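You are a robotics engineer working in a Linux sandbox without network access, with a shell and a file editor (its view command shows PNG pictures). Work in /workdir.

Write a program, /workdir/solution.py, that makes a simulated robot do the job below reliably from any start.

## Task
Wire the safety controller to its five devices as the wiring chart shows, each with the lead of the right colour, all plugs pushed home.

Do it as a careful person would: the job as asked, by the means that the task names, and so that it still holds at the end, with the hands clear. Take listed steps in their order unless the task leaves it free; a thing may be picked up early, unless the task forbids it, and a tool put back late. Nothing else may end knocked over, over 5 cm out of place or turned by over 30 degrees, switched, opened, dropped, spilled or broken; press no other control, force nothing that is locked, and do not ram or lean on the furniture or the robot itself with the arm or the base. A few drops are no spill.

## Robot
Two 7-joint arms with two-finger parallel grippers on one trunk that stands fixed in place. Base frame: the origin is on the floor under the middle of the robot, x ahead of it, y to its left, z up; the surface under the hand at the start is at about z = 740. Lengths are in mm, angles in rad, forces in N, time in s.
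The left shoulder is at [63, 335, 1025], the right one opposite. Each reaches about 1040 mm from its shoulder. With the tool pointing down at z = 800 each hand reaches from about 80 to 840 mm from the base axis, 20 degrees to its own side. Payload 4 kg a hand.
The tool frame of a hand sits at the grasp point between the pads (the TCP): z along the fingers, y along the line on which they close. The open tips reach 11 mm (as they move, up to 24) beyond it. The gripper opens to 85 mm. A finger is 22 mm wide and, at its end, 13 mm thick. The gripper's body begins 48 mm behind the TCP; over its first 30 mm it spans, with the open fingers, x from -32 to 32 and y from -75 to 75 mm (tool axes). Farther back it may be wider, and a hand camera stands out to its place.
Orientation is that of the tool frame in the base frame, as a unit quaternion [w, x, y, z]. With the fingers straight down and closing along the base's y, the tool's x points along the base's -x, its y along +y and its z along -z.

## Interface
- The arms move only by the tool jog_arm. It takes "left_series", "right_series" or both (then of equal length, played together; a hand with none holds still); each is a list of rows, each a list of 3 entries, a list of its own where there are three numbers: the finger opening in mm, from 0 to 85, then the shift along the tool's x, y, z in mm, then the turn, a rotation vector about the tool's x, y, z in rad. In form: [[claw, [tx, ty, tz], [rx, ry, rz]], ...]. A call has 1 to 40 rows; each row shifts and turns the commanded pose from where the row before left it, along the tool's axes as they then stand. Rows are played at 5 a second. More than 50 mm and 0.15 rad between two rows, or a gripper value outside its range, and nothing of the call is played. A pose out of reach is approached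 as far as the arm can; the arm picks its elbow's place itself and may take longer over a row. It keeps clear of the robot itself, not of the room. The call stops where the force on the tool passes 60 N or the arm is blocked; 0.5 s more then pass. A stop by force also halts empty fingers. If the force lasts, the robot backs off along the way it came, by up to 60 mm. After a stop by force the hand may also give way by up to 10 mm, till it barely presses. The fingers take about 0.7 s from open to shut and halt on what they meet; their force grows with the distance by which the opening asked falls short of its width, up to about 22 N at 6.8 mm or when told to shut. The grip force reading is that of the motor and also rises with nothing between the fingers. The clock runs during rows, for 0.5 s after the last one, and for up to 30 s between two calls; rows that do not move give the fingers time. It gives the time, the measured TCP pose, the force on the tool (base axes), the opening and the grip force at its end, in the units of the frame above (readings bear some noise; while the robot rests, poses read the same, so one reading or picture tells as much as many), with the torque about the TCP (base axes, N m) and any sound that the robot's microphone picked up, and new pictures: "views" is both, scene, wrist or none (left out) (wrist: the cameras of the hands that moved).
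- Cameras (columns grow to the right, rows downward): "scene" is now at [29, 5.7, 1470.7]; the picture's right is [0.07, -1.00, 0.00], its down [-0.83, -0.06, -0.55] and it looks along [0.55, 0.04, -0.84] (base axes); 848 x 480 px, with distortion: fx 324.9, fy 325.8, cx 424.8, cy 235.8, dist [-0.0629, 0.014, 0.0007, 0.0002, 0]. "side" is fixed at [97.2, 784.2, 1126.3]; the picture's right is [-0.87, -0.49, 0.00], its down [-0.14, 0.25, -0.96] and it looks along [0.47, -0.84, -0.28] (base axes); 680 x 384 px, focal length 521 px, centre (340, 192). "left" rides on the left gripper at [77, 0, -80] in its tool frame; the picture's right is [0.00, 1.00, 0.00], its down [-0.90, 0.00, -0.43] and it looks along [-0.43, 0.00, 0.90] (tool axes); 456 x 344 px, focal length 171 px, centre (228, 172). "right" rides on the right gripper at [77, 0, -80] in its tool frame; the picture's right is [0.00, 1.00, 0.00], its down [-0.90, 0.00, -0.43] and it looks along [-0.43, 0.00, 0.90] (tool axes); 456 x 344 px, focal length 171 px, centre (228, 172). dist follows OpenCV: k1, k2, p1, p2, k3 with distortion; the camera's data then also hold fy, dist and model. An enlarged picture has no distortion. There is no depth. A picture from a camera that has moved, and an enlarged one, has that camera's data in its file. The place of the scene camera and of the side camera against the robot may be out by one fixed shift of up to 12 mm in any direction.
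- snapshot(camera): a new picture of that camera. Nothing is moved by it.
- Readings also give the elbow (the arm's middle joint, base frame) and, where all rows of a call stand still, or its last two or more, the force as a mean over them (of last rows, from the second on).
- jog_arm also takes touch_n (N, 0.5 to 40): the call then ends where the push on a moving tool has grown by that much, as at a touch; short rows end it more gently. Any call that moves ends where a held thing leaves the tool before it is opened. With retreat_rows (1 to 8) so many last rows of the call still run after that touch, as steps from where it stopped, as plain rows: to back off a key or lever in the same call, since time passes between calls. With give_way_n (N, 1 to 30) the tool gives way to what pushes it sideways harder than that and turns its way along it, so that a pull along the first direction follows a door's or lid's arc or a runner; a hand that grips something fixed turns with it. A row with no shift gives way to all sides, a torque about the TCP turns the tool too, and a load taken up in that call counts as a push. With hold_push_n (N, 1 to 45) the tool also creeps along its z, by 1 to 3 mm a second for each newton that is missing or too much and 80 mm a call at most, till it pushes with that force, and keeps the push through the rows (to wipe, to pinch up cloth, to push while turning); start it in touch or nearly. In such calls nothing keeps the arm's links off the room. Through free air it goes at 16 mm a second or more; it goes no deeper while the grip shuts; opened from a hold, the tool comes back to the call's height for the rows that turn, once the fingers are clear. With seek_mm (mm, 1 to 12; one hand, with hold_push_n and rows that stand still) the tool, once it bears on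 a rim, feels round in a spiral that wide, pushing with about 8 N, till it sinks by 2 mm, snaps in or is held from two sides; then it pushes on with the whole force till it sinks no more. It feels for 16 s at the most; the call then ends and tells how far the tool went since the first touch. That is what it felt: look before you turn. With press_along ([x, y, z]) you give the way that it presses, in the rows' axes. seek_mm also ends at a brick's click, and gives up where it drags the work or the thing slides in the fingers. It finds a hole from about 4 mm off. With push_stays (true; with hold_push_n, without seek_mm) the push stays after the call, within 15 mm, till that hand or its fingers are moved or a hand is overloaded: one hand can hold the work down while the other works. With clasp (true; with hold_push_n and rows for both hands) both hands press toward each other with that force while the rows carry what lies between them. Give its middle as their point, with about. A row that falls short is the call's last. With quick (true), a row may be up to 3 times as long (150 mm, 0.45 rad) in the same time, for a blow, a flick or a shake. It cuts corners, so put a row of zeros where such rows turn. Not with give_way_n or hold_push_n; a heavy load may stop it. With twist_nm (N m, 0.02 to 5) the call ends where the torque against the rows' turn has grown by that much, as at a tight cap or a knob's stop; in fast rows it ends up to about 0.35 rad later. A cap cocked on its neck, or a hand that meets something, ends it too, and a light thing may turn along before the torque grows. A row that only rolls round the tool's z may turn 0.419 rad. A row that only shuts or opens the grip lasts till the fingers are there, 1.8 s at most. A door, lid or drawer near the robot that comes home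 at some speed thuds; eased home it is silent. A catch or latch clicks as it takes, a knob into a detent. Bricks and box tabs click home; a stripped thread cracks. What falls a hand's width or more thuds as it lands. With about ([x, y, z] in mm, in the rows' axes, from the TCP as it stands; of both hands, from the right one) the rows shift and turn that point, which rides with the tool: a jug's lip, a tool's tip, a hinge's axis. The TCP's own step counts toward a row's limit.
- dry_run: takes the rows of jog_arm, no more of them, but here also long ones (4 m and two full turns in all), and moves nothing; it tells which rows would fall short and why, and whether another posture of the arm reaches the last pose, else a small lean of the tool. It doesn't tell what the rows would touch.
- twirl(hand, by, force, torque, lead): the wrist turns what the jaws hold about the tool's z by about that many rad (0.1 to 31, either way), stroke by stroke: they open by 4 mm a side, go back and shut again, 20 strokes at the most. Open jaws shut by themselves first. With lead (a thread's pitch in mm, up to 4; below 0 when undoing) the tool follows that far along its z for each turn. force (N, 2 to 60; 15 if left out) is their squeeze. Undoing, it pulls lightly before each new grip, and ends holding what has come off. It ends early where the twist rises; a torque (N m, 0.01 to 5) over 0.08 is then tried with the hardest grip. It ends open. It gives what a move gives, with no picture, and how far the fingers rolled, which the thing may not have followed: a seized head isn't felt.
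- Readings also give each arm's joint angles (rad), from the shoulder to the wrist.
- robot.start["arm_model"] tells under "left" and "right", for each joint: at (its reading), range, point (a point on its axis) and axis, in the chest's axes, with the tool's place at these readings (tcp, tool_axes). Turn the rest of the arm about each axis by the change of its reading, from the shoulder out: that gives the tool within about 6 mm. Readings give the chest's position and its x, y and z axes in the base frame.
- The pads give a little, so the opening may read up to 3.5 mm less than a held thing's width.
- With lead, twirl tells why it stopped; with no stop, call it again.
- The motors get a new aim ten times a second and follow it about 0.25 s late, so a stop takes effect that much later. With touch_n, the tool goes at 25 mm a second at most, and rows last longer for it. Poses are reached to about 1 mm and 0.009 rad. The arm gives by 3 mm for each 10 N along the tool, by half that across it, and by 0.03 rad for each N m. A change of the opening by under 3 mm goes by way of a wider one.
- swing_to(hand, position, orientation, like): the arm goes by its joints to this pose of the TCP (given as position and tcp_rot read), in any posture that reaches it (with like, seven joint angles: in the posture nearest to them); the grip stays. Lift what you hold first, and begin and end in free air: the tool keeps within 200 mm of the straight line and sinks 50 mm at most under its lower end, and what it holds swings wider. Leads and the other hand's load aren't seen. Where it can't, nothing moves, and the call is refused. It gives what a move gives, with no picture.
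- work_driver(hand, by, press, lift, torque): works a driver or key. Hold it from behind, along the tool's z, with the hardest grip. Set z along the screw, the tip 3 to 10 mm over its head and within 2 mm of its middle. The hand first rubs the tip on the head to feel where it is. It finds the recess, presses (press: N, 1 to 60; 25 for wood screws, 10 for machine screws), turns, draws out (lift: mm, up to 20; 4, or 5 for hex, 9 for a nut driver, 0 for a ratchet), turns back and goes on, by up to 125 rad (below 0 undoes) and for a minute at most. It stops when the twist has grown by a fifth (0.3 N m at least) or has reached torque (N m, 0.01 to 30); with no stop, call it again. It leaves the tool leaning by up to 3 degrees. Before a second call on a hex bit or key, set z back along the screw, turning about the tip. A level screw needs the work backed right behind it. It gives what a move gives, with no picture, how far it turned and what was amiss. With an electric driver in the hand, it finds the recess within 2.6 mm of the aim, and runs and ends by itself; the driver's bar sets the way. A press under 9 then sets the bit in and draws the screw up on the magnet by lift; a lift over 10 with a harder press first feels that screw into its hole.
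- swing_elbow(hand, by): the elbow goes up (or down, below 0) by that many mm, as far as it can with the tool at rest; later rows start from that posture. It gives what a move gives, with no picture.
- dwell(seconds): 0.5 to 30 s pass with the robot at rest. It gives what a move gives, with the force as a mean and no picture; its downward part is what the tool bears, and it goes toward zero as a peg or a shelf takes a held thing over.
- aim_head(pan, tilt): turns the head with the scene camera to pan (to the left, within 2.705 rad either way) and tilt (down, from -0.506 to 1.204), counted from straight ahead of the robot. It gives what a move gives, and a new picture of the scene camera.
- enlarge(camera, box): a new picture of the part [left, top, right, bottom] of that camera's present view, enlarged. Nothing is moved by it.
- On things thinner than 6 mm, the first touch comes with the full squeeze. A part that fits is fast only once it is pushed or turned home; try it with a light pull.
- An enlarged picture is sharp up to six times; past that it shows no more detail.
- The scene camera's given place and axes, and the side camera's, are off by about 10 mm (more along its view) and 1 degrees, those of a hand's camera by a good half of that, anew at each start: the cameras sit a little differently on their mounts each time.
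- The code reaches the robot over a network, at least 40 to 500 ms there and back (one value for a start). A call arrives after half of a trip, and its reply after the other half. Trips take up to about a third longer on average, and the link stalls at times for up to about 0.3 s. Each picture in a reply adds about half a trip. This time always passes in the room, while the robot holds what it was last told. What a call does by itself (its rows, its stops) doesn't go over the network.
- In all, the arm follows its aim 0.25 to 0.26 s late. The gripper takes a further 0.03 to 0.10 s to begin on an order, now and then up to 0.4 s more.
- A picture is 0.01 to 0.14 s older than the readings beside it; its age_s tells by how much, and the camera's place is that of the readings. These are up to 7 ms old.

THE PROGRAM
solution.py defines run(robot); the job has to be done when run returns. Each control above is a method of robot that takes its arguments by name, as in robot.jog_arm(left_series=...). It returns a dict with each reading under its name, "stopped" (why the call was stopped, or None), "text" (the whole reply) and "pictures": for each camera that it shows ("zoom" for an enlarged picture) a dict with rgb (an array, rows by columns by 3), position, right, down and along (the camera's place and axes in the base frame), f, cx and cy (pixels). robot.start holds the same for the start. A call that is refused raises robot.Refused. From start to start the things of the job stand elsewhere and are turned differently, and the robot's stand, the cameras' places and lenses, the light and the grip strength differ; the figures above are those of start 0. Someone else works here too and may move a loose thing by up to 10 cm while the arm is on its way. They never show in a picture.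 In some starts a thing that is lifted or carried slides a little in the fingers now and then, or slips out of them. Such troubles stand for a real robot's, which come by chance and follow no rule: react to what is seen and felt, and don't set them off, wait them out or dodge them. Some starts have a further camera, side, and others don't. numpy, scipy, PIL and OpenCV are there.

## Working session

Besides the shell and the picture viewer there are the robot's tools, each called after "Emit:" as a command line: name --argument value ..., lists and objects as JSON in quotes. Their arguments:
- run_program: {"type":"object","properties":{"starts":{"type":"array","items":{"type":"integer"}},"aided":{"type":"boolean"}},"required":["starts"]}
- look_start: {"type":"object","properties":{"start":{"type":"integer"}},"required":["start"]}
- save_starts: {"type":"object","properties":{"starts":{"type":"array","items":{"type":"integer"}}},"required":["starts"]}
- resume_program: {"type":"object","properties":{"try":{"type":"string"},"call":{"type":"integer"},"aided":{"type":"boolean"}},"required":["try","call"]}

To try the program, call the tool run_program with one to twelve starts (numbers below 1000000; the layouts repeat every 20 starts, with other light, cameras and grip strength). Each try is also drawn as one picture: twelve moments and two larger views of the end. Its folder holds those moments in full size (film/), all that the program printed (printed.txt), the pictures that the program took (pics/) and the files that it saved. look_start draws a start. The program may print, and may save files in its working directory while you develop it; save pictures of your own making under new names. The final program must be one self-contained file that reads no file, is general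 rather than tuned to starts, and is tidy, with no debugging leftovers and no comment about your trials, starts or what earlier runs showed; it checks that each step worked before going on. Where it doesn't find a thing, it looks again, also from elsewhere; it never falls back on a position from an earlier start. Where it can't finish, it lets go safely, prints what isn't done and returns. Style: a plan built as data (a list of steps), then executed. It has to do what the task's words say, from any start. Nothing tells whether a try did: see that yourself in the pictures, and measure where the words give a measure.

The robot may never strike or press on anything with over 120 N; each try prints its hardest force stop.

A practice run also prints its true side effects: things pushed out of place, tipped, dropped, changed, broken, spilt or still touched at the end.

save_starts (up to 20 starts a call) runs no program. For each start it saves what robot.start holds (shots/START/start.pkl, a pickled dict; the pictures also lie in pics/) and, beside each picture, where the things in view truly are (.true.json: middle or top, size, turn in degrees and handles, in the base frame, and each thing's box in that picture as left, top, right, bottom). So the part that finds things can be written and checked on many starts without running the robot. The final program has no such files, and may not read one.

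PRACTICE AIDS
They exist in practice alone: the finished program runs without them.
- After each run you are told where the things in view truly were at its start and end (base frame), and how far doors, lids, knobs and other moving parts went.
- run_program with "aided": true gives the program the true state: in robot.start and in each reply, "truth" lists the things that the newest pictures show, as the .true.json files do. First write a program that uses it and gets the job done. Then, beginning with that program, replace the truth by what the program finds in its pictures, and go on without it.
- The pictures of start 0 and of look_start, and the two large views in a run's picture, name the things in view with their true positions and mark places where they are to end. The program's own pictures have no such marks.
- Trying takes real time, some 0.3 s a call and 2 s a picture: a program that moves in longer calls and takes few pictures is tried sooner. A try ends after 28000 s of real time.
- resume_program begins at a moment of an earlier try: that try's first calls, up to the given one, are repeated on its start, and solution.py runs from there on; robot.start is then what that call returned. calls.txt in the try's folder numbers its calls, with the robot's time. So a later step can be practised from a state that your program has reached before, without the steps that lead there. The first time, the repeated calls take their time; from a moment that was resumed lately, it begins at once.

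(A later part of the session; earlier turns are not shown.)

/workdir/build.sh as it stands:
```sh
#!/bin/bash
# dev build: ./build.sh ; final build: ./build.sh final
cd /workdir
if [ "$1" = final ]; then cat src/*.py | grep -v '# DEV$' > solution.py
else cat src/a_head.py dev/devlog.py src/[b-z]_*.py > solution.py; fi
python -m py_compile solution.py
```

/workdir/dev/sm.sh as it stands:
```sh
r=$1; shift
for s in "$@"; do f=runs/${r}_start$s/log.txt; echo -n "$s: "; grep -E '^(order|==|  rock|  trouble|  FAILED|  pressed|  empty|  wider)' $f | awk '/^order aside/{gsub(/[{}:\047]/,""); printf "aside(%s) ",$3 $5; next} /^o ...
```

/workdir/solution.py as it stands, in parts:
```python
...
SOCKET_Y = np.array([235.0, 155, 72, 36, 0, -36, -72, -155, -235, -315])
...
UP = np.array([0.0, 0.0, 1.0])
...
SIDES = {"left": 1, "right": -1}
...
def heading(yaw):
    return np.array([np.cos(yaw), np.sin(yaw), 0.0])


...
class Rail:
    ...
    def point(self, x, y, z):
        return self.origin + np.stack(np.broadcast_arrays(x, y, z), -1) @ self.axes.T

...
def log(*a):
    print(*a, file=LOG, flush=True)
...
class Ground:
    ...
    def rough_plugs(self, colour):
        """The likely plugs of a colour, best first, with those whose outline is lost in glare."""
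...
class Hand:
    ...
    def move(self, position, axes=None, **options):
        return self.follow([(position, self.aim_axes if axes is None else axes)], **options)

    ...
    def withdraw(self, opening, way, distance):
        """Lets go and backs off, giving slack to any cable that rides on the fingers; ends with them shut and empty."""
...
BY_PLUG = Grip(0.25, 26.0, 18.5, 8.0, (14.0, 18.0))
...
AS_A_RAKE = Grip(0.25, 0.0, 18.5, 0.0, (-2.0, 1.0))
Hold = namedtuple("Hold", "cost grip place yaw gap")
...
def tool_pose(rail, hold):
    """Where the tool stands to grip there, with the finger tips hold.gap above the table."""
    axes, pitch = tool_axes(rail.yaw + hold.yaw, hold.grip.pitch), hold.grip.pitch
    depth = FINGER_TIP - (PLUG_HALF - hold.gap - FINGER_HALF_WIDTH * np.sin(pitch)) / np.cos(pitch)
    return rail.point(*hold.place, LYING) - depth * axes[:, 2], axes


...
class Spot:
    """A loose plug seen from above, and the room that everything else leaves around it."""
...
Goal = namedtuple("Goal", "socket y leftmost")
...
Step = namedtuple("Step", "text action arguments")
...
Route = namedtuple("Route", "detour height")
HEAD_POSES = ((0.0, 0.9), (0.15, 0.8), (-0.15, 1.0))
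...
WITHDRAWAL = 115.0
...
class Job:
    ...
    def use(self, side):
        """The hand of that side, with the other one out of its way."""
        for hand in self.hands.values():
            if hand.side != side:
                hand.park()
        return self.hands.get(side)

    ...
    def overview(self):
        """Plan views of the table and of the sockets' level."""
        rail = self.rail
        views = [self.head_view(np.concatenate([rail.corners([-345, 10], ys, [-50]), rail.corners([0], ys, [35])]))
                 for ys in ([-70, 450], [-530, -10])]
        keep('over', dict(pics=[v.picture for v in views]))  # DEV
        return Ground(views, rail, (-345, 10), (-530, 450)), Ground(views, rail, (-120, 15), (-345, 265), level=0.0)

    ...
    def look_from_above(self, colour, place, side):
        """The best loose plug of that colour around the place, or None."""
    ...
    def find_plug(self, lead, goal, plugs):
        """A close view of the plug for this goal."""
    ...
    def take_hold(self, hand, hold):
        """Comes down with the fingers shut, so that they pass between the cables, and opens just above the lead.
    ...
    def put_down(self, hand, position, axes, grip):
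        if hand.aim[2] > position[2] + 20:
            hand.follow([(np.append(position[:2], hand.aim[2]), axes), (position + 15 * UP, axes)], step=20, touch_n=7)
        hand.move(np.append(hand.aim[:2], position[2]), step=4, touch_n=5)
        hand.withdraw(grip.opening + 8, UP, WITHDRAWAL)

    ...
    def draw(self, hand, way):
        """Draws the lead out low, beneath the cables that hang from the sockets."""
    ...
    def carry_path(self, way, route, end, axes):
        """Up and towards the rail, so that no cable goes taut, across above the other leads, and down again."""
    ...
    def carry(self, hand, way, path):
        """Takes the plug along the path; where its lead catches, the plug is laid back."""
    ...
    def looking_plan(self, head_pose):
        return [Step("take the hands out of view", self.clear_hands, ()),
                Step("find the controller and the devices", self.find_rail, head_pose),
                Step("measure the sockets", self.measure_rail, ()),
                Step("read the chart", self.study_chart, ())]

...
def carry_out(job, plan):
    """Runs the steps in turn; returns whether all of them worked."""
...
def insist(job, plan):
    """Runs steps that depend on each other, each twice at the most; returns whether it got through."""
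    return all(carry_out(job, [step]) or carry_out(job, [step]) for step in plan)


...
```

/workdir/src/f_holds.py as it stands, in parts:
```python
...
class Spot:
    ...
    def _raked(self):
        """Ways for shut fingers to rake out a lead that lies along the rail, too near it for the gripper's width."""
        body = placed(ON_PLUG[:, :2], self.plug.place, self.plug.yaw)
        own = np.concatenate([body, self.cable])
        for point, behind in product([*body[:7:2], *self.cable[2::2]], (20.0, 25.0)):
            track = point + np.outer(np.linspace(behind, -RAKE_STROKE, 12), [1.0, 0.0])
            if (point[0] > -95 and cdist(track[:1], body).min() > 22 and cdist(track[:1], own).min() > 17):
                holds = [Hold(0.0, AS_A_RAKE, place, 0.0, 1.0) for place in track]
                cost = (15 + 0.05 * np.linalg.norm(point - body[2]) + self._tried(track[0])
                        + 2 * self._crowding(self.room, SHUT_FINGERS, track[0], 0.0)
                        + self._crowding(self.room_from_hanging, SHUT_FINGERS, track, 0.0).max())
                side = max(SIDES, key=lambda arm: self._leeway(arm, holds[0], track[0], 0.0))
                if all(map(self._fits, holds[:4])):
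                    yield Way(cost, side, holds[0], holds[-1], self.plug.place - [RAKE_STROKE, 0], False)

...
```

```bash
cd /workdir; grep -E '^(==|  look|  trouble|  FAILED|  wider|order)' runs/034_start207/log.txt | sed -e 's/array//g; s/np.float64//g' | cut -c1-170
```

```text
order aside {}
order ['b7', 'b5', 'r2', 'r1', 'y0', 'y3', 'g4', 'g8', 'w6', 'w9']
  look right [-72.9  21. ] [(([-85.4,  80. ]), (0.21), (0.92)), (([-73.7,  22.2]), (0.24), (0.87))]
== blue 7 [-74.  22.] 0.24 Carry r 0.0 plug 1.5 h120 
  look left [-82.   77.6] [(([-82.8,  76.8]), (0.82), (0.94))]
  look left [-100.  -36.] [(([-92.7, -32.6]), (0.99), (0.85))]
  wider [ 0.3  0.2 11.3]
  FAILED mislay a finger landed on something
  look left [-82.8 -49.4] [(([-83.3, -48.9]), (0.62), (0.83))]
== blue 5 [-83. -49.] 0.62 Shift l 13.6 cable132 0.5  (([-30., -10.]), '0.00')
  look left [-98.3 -53.9] [(([-111.6,  -59.4]), (0.47), (0.74))]
== blue 5 [-112.  -59.] 0.47 Shift l 15.9 nose 1.5  (([-50., -20.]), '-0.47')
  wider [-0.8 -1.3 14.3]
  trouble a finger landed on something
  look left [-111.7  -58.9] [(([-111.6,  -59.6]), (0.46), (0.76))]
== blue 5 [-112.  -60.] 0.46 Shift l 19.1 cable121 0.5  (([-40., -70.]), '0.00')
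  wider [-0.3  0.6  2.8]
  look left [-131.6  -94.6] [(([-185.8,  -83.8]), (0.86), (0.71))]
== blue 5 [-186.  -84.] 0.86 Carry l 0.0 plug 6.5 h160 
  look left [-127.8  188.1] [(([-141.1,  246.6]), (0.2), (0.95)), (([-129.1,  187.8]), (0.19), (0.94))]
== red 2 [-129.  188.] 0.19 Carry l 0.0 plug 1.5 h120 
  look left [-134.   247.6] [(([-135. ,  246.9]), (0.86), (0.96))]
  look left [-100.  155.] [(([-98.6, 162.9]), (1.03), (0.96))]
== mislaid red -55
  look left [-73.1 162.7] [(([-74.1, 161.9]), (0.84), (0.96))]
== red 1 [-74. 162.] 0.84 Carry l 0.0 plug 1.5 h160 
  look left [-100.4  -26. ] [(([-100.9,  -26. ]), (0.17), (0.94)), (([-83.8, -81.5]), (0.34), (0.93))]
== yellow 0 [-101.  -26.] 0.17 Carry l 9.7 plug 6.5 h120 via309 (([ 0., 20.]), '0.00')
  look right [-104.1  -26.6] [(([-103.9,  -27.1]), (-1.15), (0.85))]
  look right [-104.1  -26.6] [(([-103.9,  -26.3]), (-1.15), (0.87))]
== yellow 3 [-104.  -26.] -1.15 Carry r 4.0 plug 6.5 h160 (([ 0., 30.]), '0.00')
  look right [-173.8 -254. ] [(([-178.8, -299.5]), (0.34), (0.86)), (([-173.5, -253.9]), (0.31), (0.83))]
== green 4 [-174. -254.] 0.31 Carry r 0.0 plug 6.5 h120 
  look right [-159.4 -287.2] [(([-160.6, -285.5]), (-0.67), (0.83))]
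  look right [-100. -235.] [(([ -93.4, -232.9]), (-1.09), (0.8))]
  wider [-0.9 -1.5  3.3]
  FAILED mislay the fingers closed to 2.8 mm
  look right [ -94.1 -228.1] [(([ -94.9, -228.9]), (-1.04), (0.83))]
== green 8 [ -95. -229.] -1.04 Shift l 5.2 cable52 0.5  (([-20., -70.]), '0.00')
  wider [-2.4  0.3  3.5]
  trouble the fingers closed to 0.3 mm
  look right [ -82.9 -222.4] [(([ -81.6, -224.1]), (-1.01), (0.89))]
== green 8 [ -82. -224.] -1.01 Shift l 9.0 cable52 0.5  (([-40., -70.]), '0.00')
  look right [-101.6 -259.1] [(([-115.6, -279.5]), (-1.11), (0.87))]
== green 8 [-116. -280.] -1.11 Carry r 0.0 plug 1.5 h160 
  look right [ -64.2 -183.4] [(([ -64.1, -183.1]), (0.53), (0.93))]
== white 6 [ -64. -183.] 0.53 Shift l 12.3 cable82 0.5  (([-60., -70.]), '0.00')
  look right [ -94.1 -218.1] [(([-119.6, -250.1]), (0.49), (0.48))]
== white 6 [-120. -250.] 0.49 Carry r 0.1 plug 1.5 h120 
  look right [ -40.3 -278.9] [(([ -43.4, -277.1]), (-0.6), (0.86)), (([ -97.9, -196.1]), (-0.52), (0.38))]
  look right [ -40.3 -278.9] [(([ -42.9, -277.1]), (-0.6), (0.89)), (([ -96.7, -196.4]), (-0.5), (0.37))]
== white 9 [ -43. -277.] -0.60 Shift l 5.5 cable62 0.5  (([-80.,  50.]), '0.00')
  look right [ -82.9 -252.1] [(([-125.9, -229. ]), (-0.78), (0.84))]
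== white 9 [-126. -229.] -0.78 Carry r 0.0 plug 1.5 h160 
order []
```

```bash
cd /workdir && cat > dev/exp9.py <<'E'

FORCE = [False]
_raked = Spot._raked
def forced(self):
    ways = list(_raked(self))
    if FORCE[0]:
        FORCE[0] = False
        return [w._replace(cost=w.cost - 40) for w in ways]
    return ways
Spot._raked = forced


def mislay(job, lead, goal, x, y):
    rail = job.rail
    table, _ = job.overview()
    plugs = table.rough_plugs(lead.colour)[:4]
    spot = job.find_plug(lead, goal, plugs)
    side = 'left' if y > 0 else 'right'
    way = next((w for w in spot.ways(goal, 0) if w.carries and w.side == side), None)
    if way is None:
        return
    route = Route((), 120.0)
    yaw = 1.9 * SIDES[way.side]
    hand = job.use(way.side)
    job.take_hold(hand, way.hold)
    job.draw(hand, way)
    place = np.array([-100.0, y])
    end, axes = tool_pose(rail, way.hold._replace(place=place, yaw=yaw))
    job.carry(hand, way, job.carry_path(way, route, end, axes))
    job.put_down(hand, end, axes, BY_PLUG)
    spot = job.look_from_above(lead.colour, place, way.side)
    at = spot.plug.place - 12 * heading(spot.plug.yaw)[:2]
    hold = Hold(0.0, AS_A_RAKE, at - [32, 0], 0.0, 1.0)
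    hand = job.use(way.side)
    job.take_hold(hand, hold)
    hand.move(*tool_pose(rail, hold._replace(place=np.array([x - 17, at[1]]))), step=8, touch_n=4)
    hand.withdraw(8.0, UP, WITHDRAWAL)
    log('== mislaid', lead.colour, x)
    FORCE[0] = True


def run(robot):
    job = Job(robot)
    insist(job, job.looking_plan(HEAD_POSES[0]))
    rng = np.random.default_rng(int(abs(job.rail.pose[0]) * 1000))
    leads = {lead.colour: lead for lead in job.leads}
    plan = []
    for colour, first, second, y in (('white', 6, 9, -385.0), ('yellow', 3, 0, 345.0)):
        lead = leads[colour]
        a, b = (Goal(k, SOCKET_Y[k], k == min(lead.sockets)) for k in (first, second))
        plan += [Step("first", job.bring, (lead, a, 4)), Step("mislay", mislay, (job, lead, b, rng.uniform(-70, -40), y)),
                 Step("second", job.bring, (lead, b, 5))]
    carry_out(job, plan)
E
./build.sh && cat dev/exp9.py >> solution.py
```

```text
(no output)
```

Emit:
run_program --starts '[200,201,202,204,208,209]'

```text
start 200: the program ran to its end; ended at 511 s after 208 calls; force stops 0; side effects: none; picture: runs/035_start200/film.png
truly, at the start (base frame, mm): red lead middle [451.0, 256.0, 743.0]; red plug middle [540.0, 349.0, 748.0], turned -57.0 degrees; red plug middle [574.0, 299.0, 748.0], turned -55.0 degrees; yellow lead middle [420.0, 104.0, 743.0]; yellow plug middle [544.0, 140.0, 748.0], turned -87.0 degrees; yellow plug middle [547.0, 80.0, 748.0], turned -87.0 degrees; green lead middle [405.0, -91.0, 744.0]; green plug middle [525.0, -140.0, 748.0], turned -125.0 degrees; green plug middle [491.0, -189.0, 748.0], turned -124.0 degrees; blue lead middle [408.0, 240.0, 745.0]; blue plug middle [539.0, 241.0, 748.0], turned -98.0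 degrees; blue plug middle [523.0, 184.0, 748.0], turned -101.0 degrees; white lead middle [357.0, -65.0, 745.0]; white plug middle [465.0, 21.0, 748.0], turned -64.0 degrees; white plug middle [477.0, -43.0, 748.0], turned -65.0 degrees
truly, at the end (base frame, mm): red lead middle [452.0, 252.0, 743.0]; red plug middle [540.0, 349.0, 748.0], turned -57.0 degrees; red plug middle [573.0, 298.0, 748.0], turned -54.0 degrees; yellow lead middle [541.0, 271.0, 764.0]; yellow plug middle [627.0, 365.0, 791.0], turned -90.0 degrees; yellow plug middle [627.0, 166.0, 790.0], turned -90.0 degrees; green lead middle [473.0, -29.0, 744.0]; green plug middle [528.0, -142.0, 748.0], turned -165.0 degrees; green plug middle [483.0, -160.0, 748.0], turned -169.0 degrees; blue lead middle [402.0, 222.0, 744.0]; blue plug middle [539.0, 241.0, 748.0], turned -98.0 degrees; blue plug middle [513.0, 159.0, 748.0], turned -99.0 degrees; white lead middle [519.0, -62.0, 766.0]; white plug middle [627.0, 58.0, 790.0], turned -90.0 degrees; white plug middle [627.0, -185.0, 790.0], turned -90.0 degrees; wiring chart middle [806.0, 90.0, 913.0], turned -90.0 degrees
Setback with the yellow lead: the fingers closed to 0.0 mm.
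Setback with the yellow lead: the fingers closed to 0.0 mm.

start 201: the program ran to its end; ended at 512 s after 188 calls; force stops 0; side effects: none; picture: runs/035_start201/film.png
truly, at the start (base frame, mm): red lead middle [341.0, 176.0, 744.0]; red plug middle [455.0, 244.0, 748.0], turned -68.0 degrees; red plug middle [469.0, 182.0, 748.0], turned -75.0 degrees; yellow lead middle [372.0, 18.0, 743.0]; yellow plug middle [504.0, 13.0, 748.0], turned -103.0 degrees; yellow plug middle [483.0, -42.0, 748.0], turned -106.0 degrees; green lead middle [345.0, -271.0, 743.0]; green plug middle [458.0, -209.0, 748.0], turned -75.0 degrees; green plug middle [474.0, -267.0, 748.0], turned -75.0 degrees; blue lead middle [331.0, 104.0, 745.0]; blue plug middle [473.0, 122.0, 748.0], turned -89.0 degrees; blue plug middle [437.0, 79.0, 748.0], turned -80.0 degrees; white lead middle [355.0, -132.0, 743.0]; white plug middle [479.0, -92.0, 748.0], turned -85.0 degrees; white plug middle [484.0, -151.0, 748.0], turned -85.0 degrees; wiring chart middle [756.0, -10.0, 913.0], turned -90.0 degrees
truly, at the end (base frame, mm): red lead middle [341.0, 176.0, 744.0]; red plug middle [455.0, 244.0, 748.0], turned -68.0 degrees; red plug middle [469.0, 182.0, 748.0], turned -76.0 degrees; yellow lead middle [497.0, 177.0, 770.0]; yellow plug middle [577.0, 265.0, 791.0], turned -90.0 degrees; yellow plug middle [577.0, 66.0, 790.0], turned -90.0 degrees; green lead middle [339.0, -271.0, 743.0]; green plug middle [458.0, -209.0, 748.0], turned -75.0 degrees; green plug middle [464.0, -270.0, 748.0], turned -74.0 degrees; blue lead middle [339.0, 109.0, 744.0]; blue plug middle [472.0, 122.0, 748.0], turned -89.0 degrees; blue plug middle [456.0,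 88.0, 748.0], turned -87.0 degrees; white lead middle [469.0, -164.0, 767.0]; white plug middle [577.0, -42.0, 790.0], turned -90.0 degrees; white plug middle [576.0, -285.0, 791.0], turned -90.0 degrees; wiring chart middle [756.0, -10.0, 913.0], turned -90.0 degrees

start 202: the program ran to its end; ended at 419 s after 166 calls; force stops 0; side effects: none; picture: runs/035_start202/film.png
truly, at the start (base frame, mm): red lead middle [421.0, 196.0, 743.0]; red plug middle [550.0, 189.0, 748.0], turned -107.0 degrees; red plug middle [533.0, 131.0, 748.0], turned -107.0 degrees; yellow lead middle [442.0, -91.0, 743.0]; yellow plug middle [557.0, -32.0, 748.0], turned -76.0 degrees; yellow plug middle [572.0, -90.0, 748.0], turned -76.0 degrees; green lead middle [464.0, -404.0, 743.0]; green plug middle [555.0, -312.0, 748.0], turned -58.0 degrees; green plug middle [587.0, -363.0, 748.0], turned -58.0 degrees; blue lead middle [456.0, 2.0, 743.0]; blue plug middle [563.0, 75.0, 748.0], turned -69.0 degrees; blue plug middle [585.0, 19.0, 748.0], turned -69.0 degrees; white lead middle [499.0, -177.0, 743.0]; white plug middle [621.0, -131.0, 748.0], turned -83.0 degrees; white plug middle [628.0, -191.0, 748.0], turned -83.0 degrees
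truly, at the end (base frame, mm): red lead middle [421.0, 196.0, 743.0]; red plug middle [550.0, 189.0, 748.0], turned -107.0 degrees; red plug middle [534.0, 131.0, 748.0], turned -106.0 degrees; yellow lead middle [588.0, 117.0, 782.0]; yellow plug middle [677.0, 215.0, 791.0], turned -1.0 degrees; yellow plug middle [677.0, 16.0, 791.0], turned -90.0 degrees; green lead middle [429.0, -424.0, 743.0]; green plug middle [527.0, -337.0, 748.0], turned -64.0 degrees; green plug middle [538.0, -367.0, 748.0], turned -45.0 degrees; blue lead middle [456.0, 1.0, 743.0]; blue plug middle [563.0, 75.0, 748.0], turned -69.0 degrees; blue plug middle [585.0, 18.0, 748.0], turned -69.0 degrees; white lead middle [569.0, -213.0, 766.0]; white plug middle [677.0, -92.0, 790.0], turned -90.0 degrees; white plug middle [677.0, -335.0, 791.0], turned -90.0 degrees; wiring chart middle [856.0, -60.0, 913.0], turned -90.0 degrees
Could not mislay this time: a finger landed on something.

start 204: the program ran to its end; ended at 540 s after 212 calls; force stops 0; side effects: none; picture: runs/035_start204/film.png
truly, at the start (base frame, mm): red lead middle [493.0, 304.0, 743.0]; red plug middle [610.0, 361.0, 748.0], turned -78.0 degrees; red plug middle [623.0, 302.0, 748.0], turned -78.0 degrees; yellow lead middle [466.0, -10.0, 743.0]; yellow plug middle [558.0, 80.0, 748.0], turned -59.0 degrees; yellow plug middle [589.0, 29.0, 748.0], turned -59.0 degrees; green lead middle [446.0, -224.0, 744.0]; green plug middle [571.0, -193.0, 748.0], turned -90.0 degrees; green plug middle [573.0, -252.0, 748.0], turned -89.0 degrees; blue lead middle [435.0, 149.0, 743.0]; blue plug middle [558.0, 190.0, 748.0], turned -85.0 degrees; blue plug middle [563.0, 130.0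, 748.0], turned -85.0 degrees; white lead middle [490.0, -158.0, 744.0]; white plug middle [591.0, -76.0, 748.0], turned -64.0 degrees; white plug middle [617.0, -131.0, 748.0], turned -64.0 degrees; wiring chart middle [853.0, 30.0, 913.0], turned -91.0 degrees
truly, at the end (base frame, mm): red lead middle [501.0, 299.0, 743.0]; red plug middle [617.0, 354.0, 748.0], turned -78.0 degrees; red plug middle [630.0, 303.0, 748.0], turned -72.0 degrees; yellow lead middle [571.0, 211.0, 765.0]; yellow plug middle [675.0, 315.0, 791.0], turned -89.0 degrees; yellow plug middle [677.0, 116.0, 790.0], turned -90.0 degrees; green lead middle [519.0, -169.0, 759.0]; green plug middle [570.0, -285.0, 748.0], turned 81.0 degrees; green plug middle [539.0, -288.0, 748.0], turned -60.0 degrees; blue lead middle [448.0, 162.0, 743.0]; blue plug middle [562.0, 206.0, 748.0], turned -81.0 degrees; blue plug middle [575.0, 189.0, 748.0], turned -68.0 degrees; white lead middle [569.0, -110.0, 767.0]; white plug middle [677.0, 8.0, 790.0], turned -90.0 degrees; white plug middle [677.0, -235.0, 791.0], turned -90.0 degrees; wiring chart middle [853.0, 30.0, 913.0], turned -91.0 degrees
Could not mislay this time: a finger landed on something.
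Setback with the white lead: the plug slipped out of the fingers.

start 208: the program ran to its end; ended at 581 s after 203 calls; force stops 0; side effects: none; picture: runs/035_start208/film.png
truly, at the start (base frame, mm): red lead middle [450.0, 191.0, 743.0]; red plug middle [580.0, 186.0, 748.0], turned -105.0 degrees; red plug middle [564.0, 128.0, 748.0], turned -105.0 degrees; yellow lead middle [508.0, -152.0, 743.0]; yellow plug middle [626.0, -98.0, 748.0], turned -79.0 degrees; yellow plug middle [637.0, -157.0, 748.0], turned -79.0 degrees; green lead middle [526.0, -366.0, 743.0]; green plug middle [652.0, -336.0, 748.0], turned -90.0 degrees; green plug middle [652.0, -396.0, 748.0], turned -90.0 degrees; blue lead middle [447.0, -17.0, 743.0]; blue plug middle [569.0, 28.0, 748.0], turned -83.0 degrees; blue plug middle [576.0, -31.0, 748.0], turned -83.0 degrees; white lead middle [477.0, -256.0, 743.0]; white plug middle [598.0, -209.0, 748.0], turned -83.0 degrees; white plug middle [605.0, -269.0, 748.0], turned -83.0 degrees
truly, at the end (base frame, mm): red lead middle [450.0, 191.0, 743.0]; red plug middle [580.0, 186.0, 748.0], turned -105.0 degrees; red plug middle [564.0, 128.0, 748.0], turned -105.0 degrees; yellow lead middle [605.0, 9.0, 779.0]; yellow plug middle [677.0, 165.0, 791.0], turned -89.0 degrees; yellow plug middle [677.0, -34.0, 791.0], turned -89.0 degrees; green lead middle [526.0, -366.0, 743.0]; green plug middle [652.0, -336.0, 748.0], turned -90.0 degrees; green plug middle [652.0, -396.0, 748.0], turned -90.0 degrees; blue lead middle [447.0, -18.0, 743.0]; blue plug middle [569.0, 28.0, 748.0], turned -83.0 degrees; blue plug middle [575.0, -26.0, 748.0], turned -75.0 degrees; white lead middle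 [588.0, -227.0, 777.0]; white plug middle [677.0, -141.0, 790.0], turned -91.0 degrees; white plug middle [677.0, -385.0, 790.0], turned -91.0 degrees; wiring chart middle [857.0, -101.0, 913.0], turned -89.0 degrees
Setback with the white lead: the plug did not snap in.

start 209: the program ran to its end; ended at 525 s after 220 calls; force stops 0; side effects: none; picture: runs/035_start209/film.png
truly, at the start (base frame, mm): red lead middle [368.0, 216.0, 743.0]; red plug middle [490.0, 259.0, 748.0], turned -84.0 degrees; red plug middle [497.0, 200.0, 748.0], turned -84.0 degrees; yellow lead middle [414.0, -43.0, 743.0]; yellow plug middle [518.0, 33.0, 748.0], turned -67.0 degrees; yellow plug middle [541.0, -22.0, 748.0], turned -67.0 degrees; green lead middle [371.0, -299.0, 743.0]; green plug middle [485.0, -238.0, 748.0], turned -76.0 degrees; green plug middle [500.0, -296.0, 748.0], turned -76.0 degrees; blue lead middle [383.0, 133.0, 743.0]; blue plug middle [512.0, 150.0, 748.0], turned -96.0 degrees; blue plug middle [506.0, 90.0, 748.0], turned -96.0 degrees; white lead middle [317.0, -141.0, 743.0]; white plug middle [439.0, -95.0, 748.0], turned -83.0 degrees; white plug middle [446.0, -154.0, 748.0], turned -83.0 degrees; wiring chart middle [755.0, -25.0, 913.0], turned -91.0 degrees
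truly, at the end (base frame, mm): red lead middle [368.0, 216.0, 743.0]; red plug middle [490.0, 259.0, 748.0], turned -84.0 degrees; red plug middle [497.0, 200.0, 748.0], turned -84.0 degrees; yellow lead middle [465.0, 168.0, 764.0]; yellow plug middle [577.0, 265.0, 791.0], turned -90.0 degrees; yellow plug middle [576.0, 66.0, 789.0], turned -91.0 degrees; green lead middle [371.0, -299.0, 743.0]; green plug middle [485.0, -238.0, 748.0], turned -76.0 degrees; green plug middle [501.0, -296.0, 748.0], turned -76.0 degrees; blue lead middle [379.0, 140.0, 743.0]; blue plug middle [512.0, 152.0, 748.0], turned -94.0 degrees; blue plug middle [495.0, 129.0, 748.0], turned -72.0 degrees; white lead middle [469.0, -164.0, 767.0]; white plug middle [577.0, -42.0, 790.0], turned -90.0 degrees; white plug middle [577.0, -285.0, 791.0], turned -90.0 degrees; wiring chart middle [755.0, -25.0, 913.0], turned -91.0 degrees
Setback with the yellow lead: a finger landed on something.
Setback with the yellow lead: the fingers closed to 0.0 mm.
```

```bash
cd /workdir; for s in 200 201 202 204 208 209; do echo "--- $s"; grep -E '^(==|  look|  trouble|  FAILED|  wider|order)' runs/035_start$s/log.txt | sed -e 's/array//g; s/np.float64//g' -e 's/[][(),]//g' | tr -s ' ' | awk '/mislaid|FAILED/{p=5} p>0{print; p--} /rake/{p=3}' | cut -c1-130; done
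```

```text
--- 200
== mislaid white -50.66894651911373
 look right -94.4 -383.9 -98.1 -390.9 -1.68 0.78
== white 9 -98. -391. -1.68 Shift r -24.0 rake 1.0 -60. 0. '0.00'
 look right -118.1 -390.9 -146.1 -399.5 -1.57 0.87
== white 9 -146. -400. -1.57 Carry r 0.0 plug 1.5 h160 
 look left -95. -49.8 -99. 10.2 0.03 0.93 -95.8 -49.8 0.02 0.91
--- 201
== mislaid white -57.22385820725037
 look right -49.9 -367.3 -48.2 -373.8 -1.15 0.74
== white 9 -48. -374. -1.15 Shift r -25.0 rake 1.0 -65. 0. '0.00'
 look right -68.2 -373.8 -118.1 -392.4 -1.8 0.5
== white 9 -118. -392. -1.80 Carry r 0.0 plug 1.5 h160 
 look right -108.6 -72.5 -87.6 -16.8 -0.22 0.95 -107.8 -72.9 -0.29 0.91
--- 202
== mislaid white -65.08958777549412
 look right -55.6 -367.2 -54. -376.1 -1.16 0.89
== white 9 -54. -376. -1.16 Shift r -25.0 rake 1.0 -65. 0. '0.00'
 look right -74. -376.1 -126.7 -368.7 -1.9 0.93
== white 9 -127. -369. -1.90 Shift r 12.1 nose 1.5 50. -20. '0.95'
 look right -113.4 -380.4 -95.4 -389.6 -1.22 0.9
 FAILED mislay a finger landed on something
 look left -104.1 -29.5 -105.5 -29.7 -0.93 0.93
== yellow 0 -105. -30. -0.93 Carry l 0.7 plug 1.5 h160 
--- 204
 FAILED mislay a finger landed on something
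 look right -91.7 -383. -97.3 -390.7 -1.72 0.82
== white 9 -97. -391. -1.72 Shift r 6.7 cable52 0.5 -40. 100. '0.86'
 look right -96.3 -334.2 -93.3 -277.3 -0.66 0.88
== white 9 -93. -277. -0.66 Carry r 0.0 plug 1.5 h160 
== mislaid yellow -65.3655543970452
 look left -55.1 334.2 -56.2 333.1 0.86 0.96
== yellow 0 -56. 333. 0.86 Shift l 10.8 cable122 0.5 -40. -20. '0.00'
 look left -76.2 323.1 -94.6 309.9 0.82 0.96
== yellow 0 -95. 310. 0.82 Carry l 7.1 plug 6.5 h160 
--- 208
== mislaid white -52.06811876842134
 look right -92.9 -376.6 -93.2 -383.1 -1.39 0.71 -40.1 -300.8 -0.7 0.37
== white 9 -93. -383. -1.39 Shift r -24.2 rake 1.0 -65. 0. '0.00'
 look right -113.2 -383.1 -155.8 -374.8 -1.61 0.76
== white 9 -156. -375. -1.61 Carry r 0.0 plug 1.5 h160 
 look right -60.5 -98. -66.8 -28.4 0.19 0.96 -60.1 -97.7 0.15 0.95
--- 209
== mislaid white -47.49949104507198
 look right -133.2 -292.1 -87.1 -393. -1.56 0.4
 look right -87.1 -393. -88.6 -388. -1.58 0.54
== white 9 -89. -388. -1.58 Shift r -25.0 rake 1.0 -65. 0. '0.00'
 look right -108.6 -388. -148.8 -378. -1.58 0.77
== white 9 -149. -378. -1.58 Carry r 0.0 plug 1.5 h160 
 look left -50.8 -52.3 -74.9 2.8 0.4 0.95 -51.7 -53.2 0.38 0.91
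```

```bash
cd /workdir && tail -32 runs/035_start204/log.txt | cut -c1-170; grep -n -B14 -A6 "did not snap" runs/035_start208/log.txt | cut -c1-150 | head -40
```

```text
  dry left every row is in reach
== yellow 0 [-56. 333.] 0.86 Shift l 10.8 cable122 0.5  (array([-40., -20.]), '0.00')
      left t 472.9 p [561.3 314.5 839.4] F [-0.2, -0.2, 0.2] w 0.0 None [] 
      left t 476.2 p [560.3 315.1 773.6] F [-0.6, 0.5, 0.2] w 0.0 None [] 5
      left t 477.9 p [561.  315.3 774.3] F [-0.6, 0.2, 0.0] w 15.9 None [] 
      left t 479.2 p [561.4 314.6 764.7] F [0.4, 0.4, 2.7] w 15.9 None [] 5
  down [ 0.4 -0.2  0.6]
      left t 481.1 p [561.3 314.5 764.6] F [-0.3, 0.5, 1.9] w 2.5 None [] 
      left t 483.9 p [521.8 295.3 771.8] F [0.5, -0.1, -0.7] w 2.5 None [] 4
      left t 485.3 p [521.6 294.9 767.2] F [-0.5, 1.1, 1.0] w 2.5 stopped in row 2 (left hand): the force on the tool changed by as much as was asked; the commanded pose 
      left t 487.0 p [521.4 294.9 767. ] F [-0.6, 0.2, 2.3] w 24.2 None [] 
      left t 492.9 p [521.1 294.7 881.3] F [0.4, -0.6, 0.5] w 24.2 None [] 3
      left t 494.7 p [521.1 294.7 881.3] F [0.7, -0.3, -0.5] w 0.0 None [] 
      left t 497.6 p [635.1 403.9 953.6] F [0.5, -0.3, -0.5] w 0.0 None [] 
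  kept near019
  look left [-76.2 323.1] [(array([-94.6, 309.9]), np.float64(0.82), np.float64(0.96))]
  dry left every row is in reach
== yellow 0 [-95. 310.] 0.82 Carry l 7.1 plug 6.5 h160 
      left t 501.1 p [590.4 382.7 846.4] F [0.4, -0.4, 0.2] w 0.0 None [] 
      left t 504.3 p [590.6 382.9 784.2] F [0.3, 1.0, -0.2] w 0.0 None [] 5
      left t 506.0 p [590.5 383.  784.2] F [0.9, 0.3, -0.2] w 26.1 None [] 
      left t 507.2 p [590.3 382.2 771.5] F [-0.8, -0.7, 0.3] w 26.1 None [] 5
  down [-0.7  0.1 -0. ]
      left t 508.9 p [590.3 382.3 771.6] F [-0.9, -0.5, 0.2] w 15.8 None [] 
      left t 521.0 p [645.2 314.7 843.5] F [-0.3, 0.3, -1.0] w 15.8 None [] 4
      left t 523.1 p [649.5 314.7 814. ] F [0.7, 0.1, -0.3] w 15.8 None [] 8
      left t 528.9 p [667.1 314.7 818. ] F [-1.6, -0.1, -0.2] w 15.8 stopped in row 2 (left hand): it sank and bears again, or is held from two sides; the commanded pose 
  depth [17.5  0.   4.4] True
      left t 530.6 p [667.1 314.7 818. ] F [-1.3, -1.1, -0.8] w 15.8 None [] 
      left t 532.3 p [667.4 315.  818.3] F [0.1, -0.2, -1.1] w 22.1 None [] 
      left t 538.2 p [652.6 314.1 933.2] F [0.0, 0.5, -0.2] w 22.1 None [] 3
      left t 540.0 p [652.6 314.1 933.1] F [0.2, -0.3, -0.6] w 0.0 None [] 
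54-  rock -0.1 [18.8  0.1  0.3] False
55-      right t 159.3 p [ 667.  -141.3  805.5] F [-26.5, -5.5, 9.3] w 16.0 None [] 
56-  rock 0.2 [16.   0.3 -3.4] False
57-      right t 161.4 p [ 664.9 -140.9  802.6] F [-24.5, -4.2, 10.0] w 16.0 None [] 
58-  rock 0.1 [13.9  0.7 -6.3] False
59-      right t 163.1 p [ 663.3 -141.2  801.8] F [-1.5, -0.5, 2.0] w 16.0 None [] 
60-      right t 164.9 p [ 643.1 -141.5  800.5] F [-0.4, -0.2, -0.1] w 16.0 None [] 
61-      right t 166.1 p [ 642.9 -141.4  806.7] F [-0.6, -0.2, -0.9] w 16.0 None [] 
62-      right t 169.5 p [ 622.2 -142.6  868.2] F [0.3, 0.0, -0.9] w 16.0 None [] 7
63-      right t 177.1 p [ 592.8 -210.   784. ] F [0.9, -1.5, 3.8] w 16.0 stopped in row 9 (right hand): the force on the tool changed by as much as w
64-      right t 178.5 p [ 592.1 -210.7  784.1] F [0.6, -0.4, 2.8] w 16.0 stopped in row 3 (right hand): the force on the tool changed by as much as w
65-      right t 180.2 p [ 591.3 -212.   782.9] F [0.2, 0.1, 0.4] w 33.7 None [] 
66-      right t 186.1 p [ 591.2 -209.5  897.4] F [-0.6, 0.2, 0.1] w 33.7 None [] 3
67-      right t 188.1 p [ 591.2 -209.5  897.4] F [-0.7, 0.6, 0.6] w 0.0 None [] 
68:  trouble the plug did not snap in
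69-      right t 190.1 p [ 591.2 -209.5  897.4] F [0.0, 1.1, -0.7] w 26.1 None [] 
70-      right t 196.1 p [ 561.4 -214.6 1010.3] F [-0.6, 0.4, 0.3] w 26.1 None [] 3
71-      right t 198.1 p [ 561.5 -214.6 1010.4] F [0.2, -0.8, 0.7] w 0.2 None [] 
72-      right t 200.6 p [ 329.1 -458.9 1081. ] F [-0.6, 0.1, 0.4] w 0.2 None [] 
73-  kept over003
74-      right t 207.2 p [ 627.6 -220.2  955.1] F [0.1, -0.3, -0.3] w 0.2 None [] 
```

```bash
cd /workdir && python - <<'E'
p='src/f_holds.py'; s=open(p).read()
s=s.replace("if (point[0] > -95 and cdist(track[:1], body).min() > 22 and cdist(track[:1], own).min() > 17):","if point[0] > -95 and cdist(track[:1], body).min() > 22 and cdist(track[:1], own).min() > 17:")
open(p,'w').write(s)
E
./build.sh final; awk 'length>120' solution.py; python dev/unused.py; ./build.sh
```

```text
unused: ['_', '__init__', 'run']
undefined: set()
```

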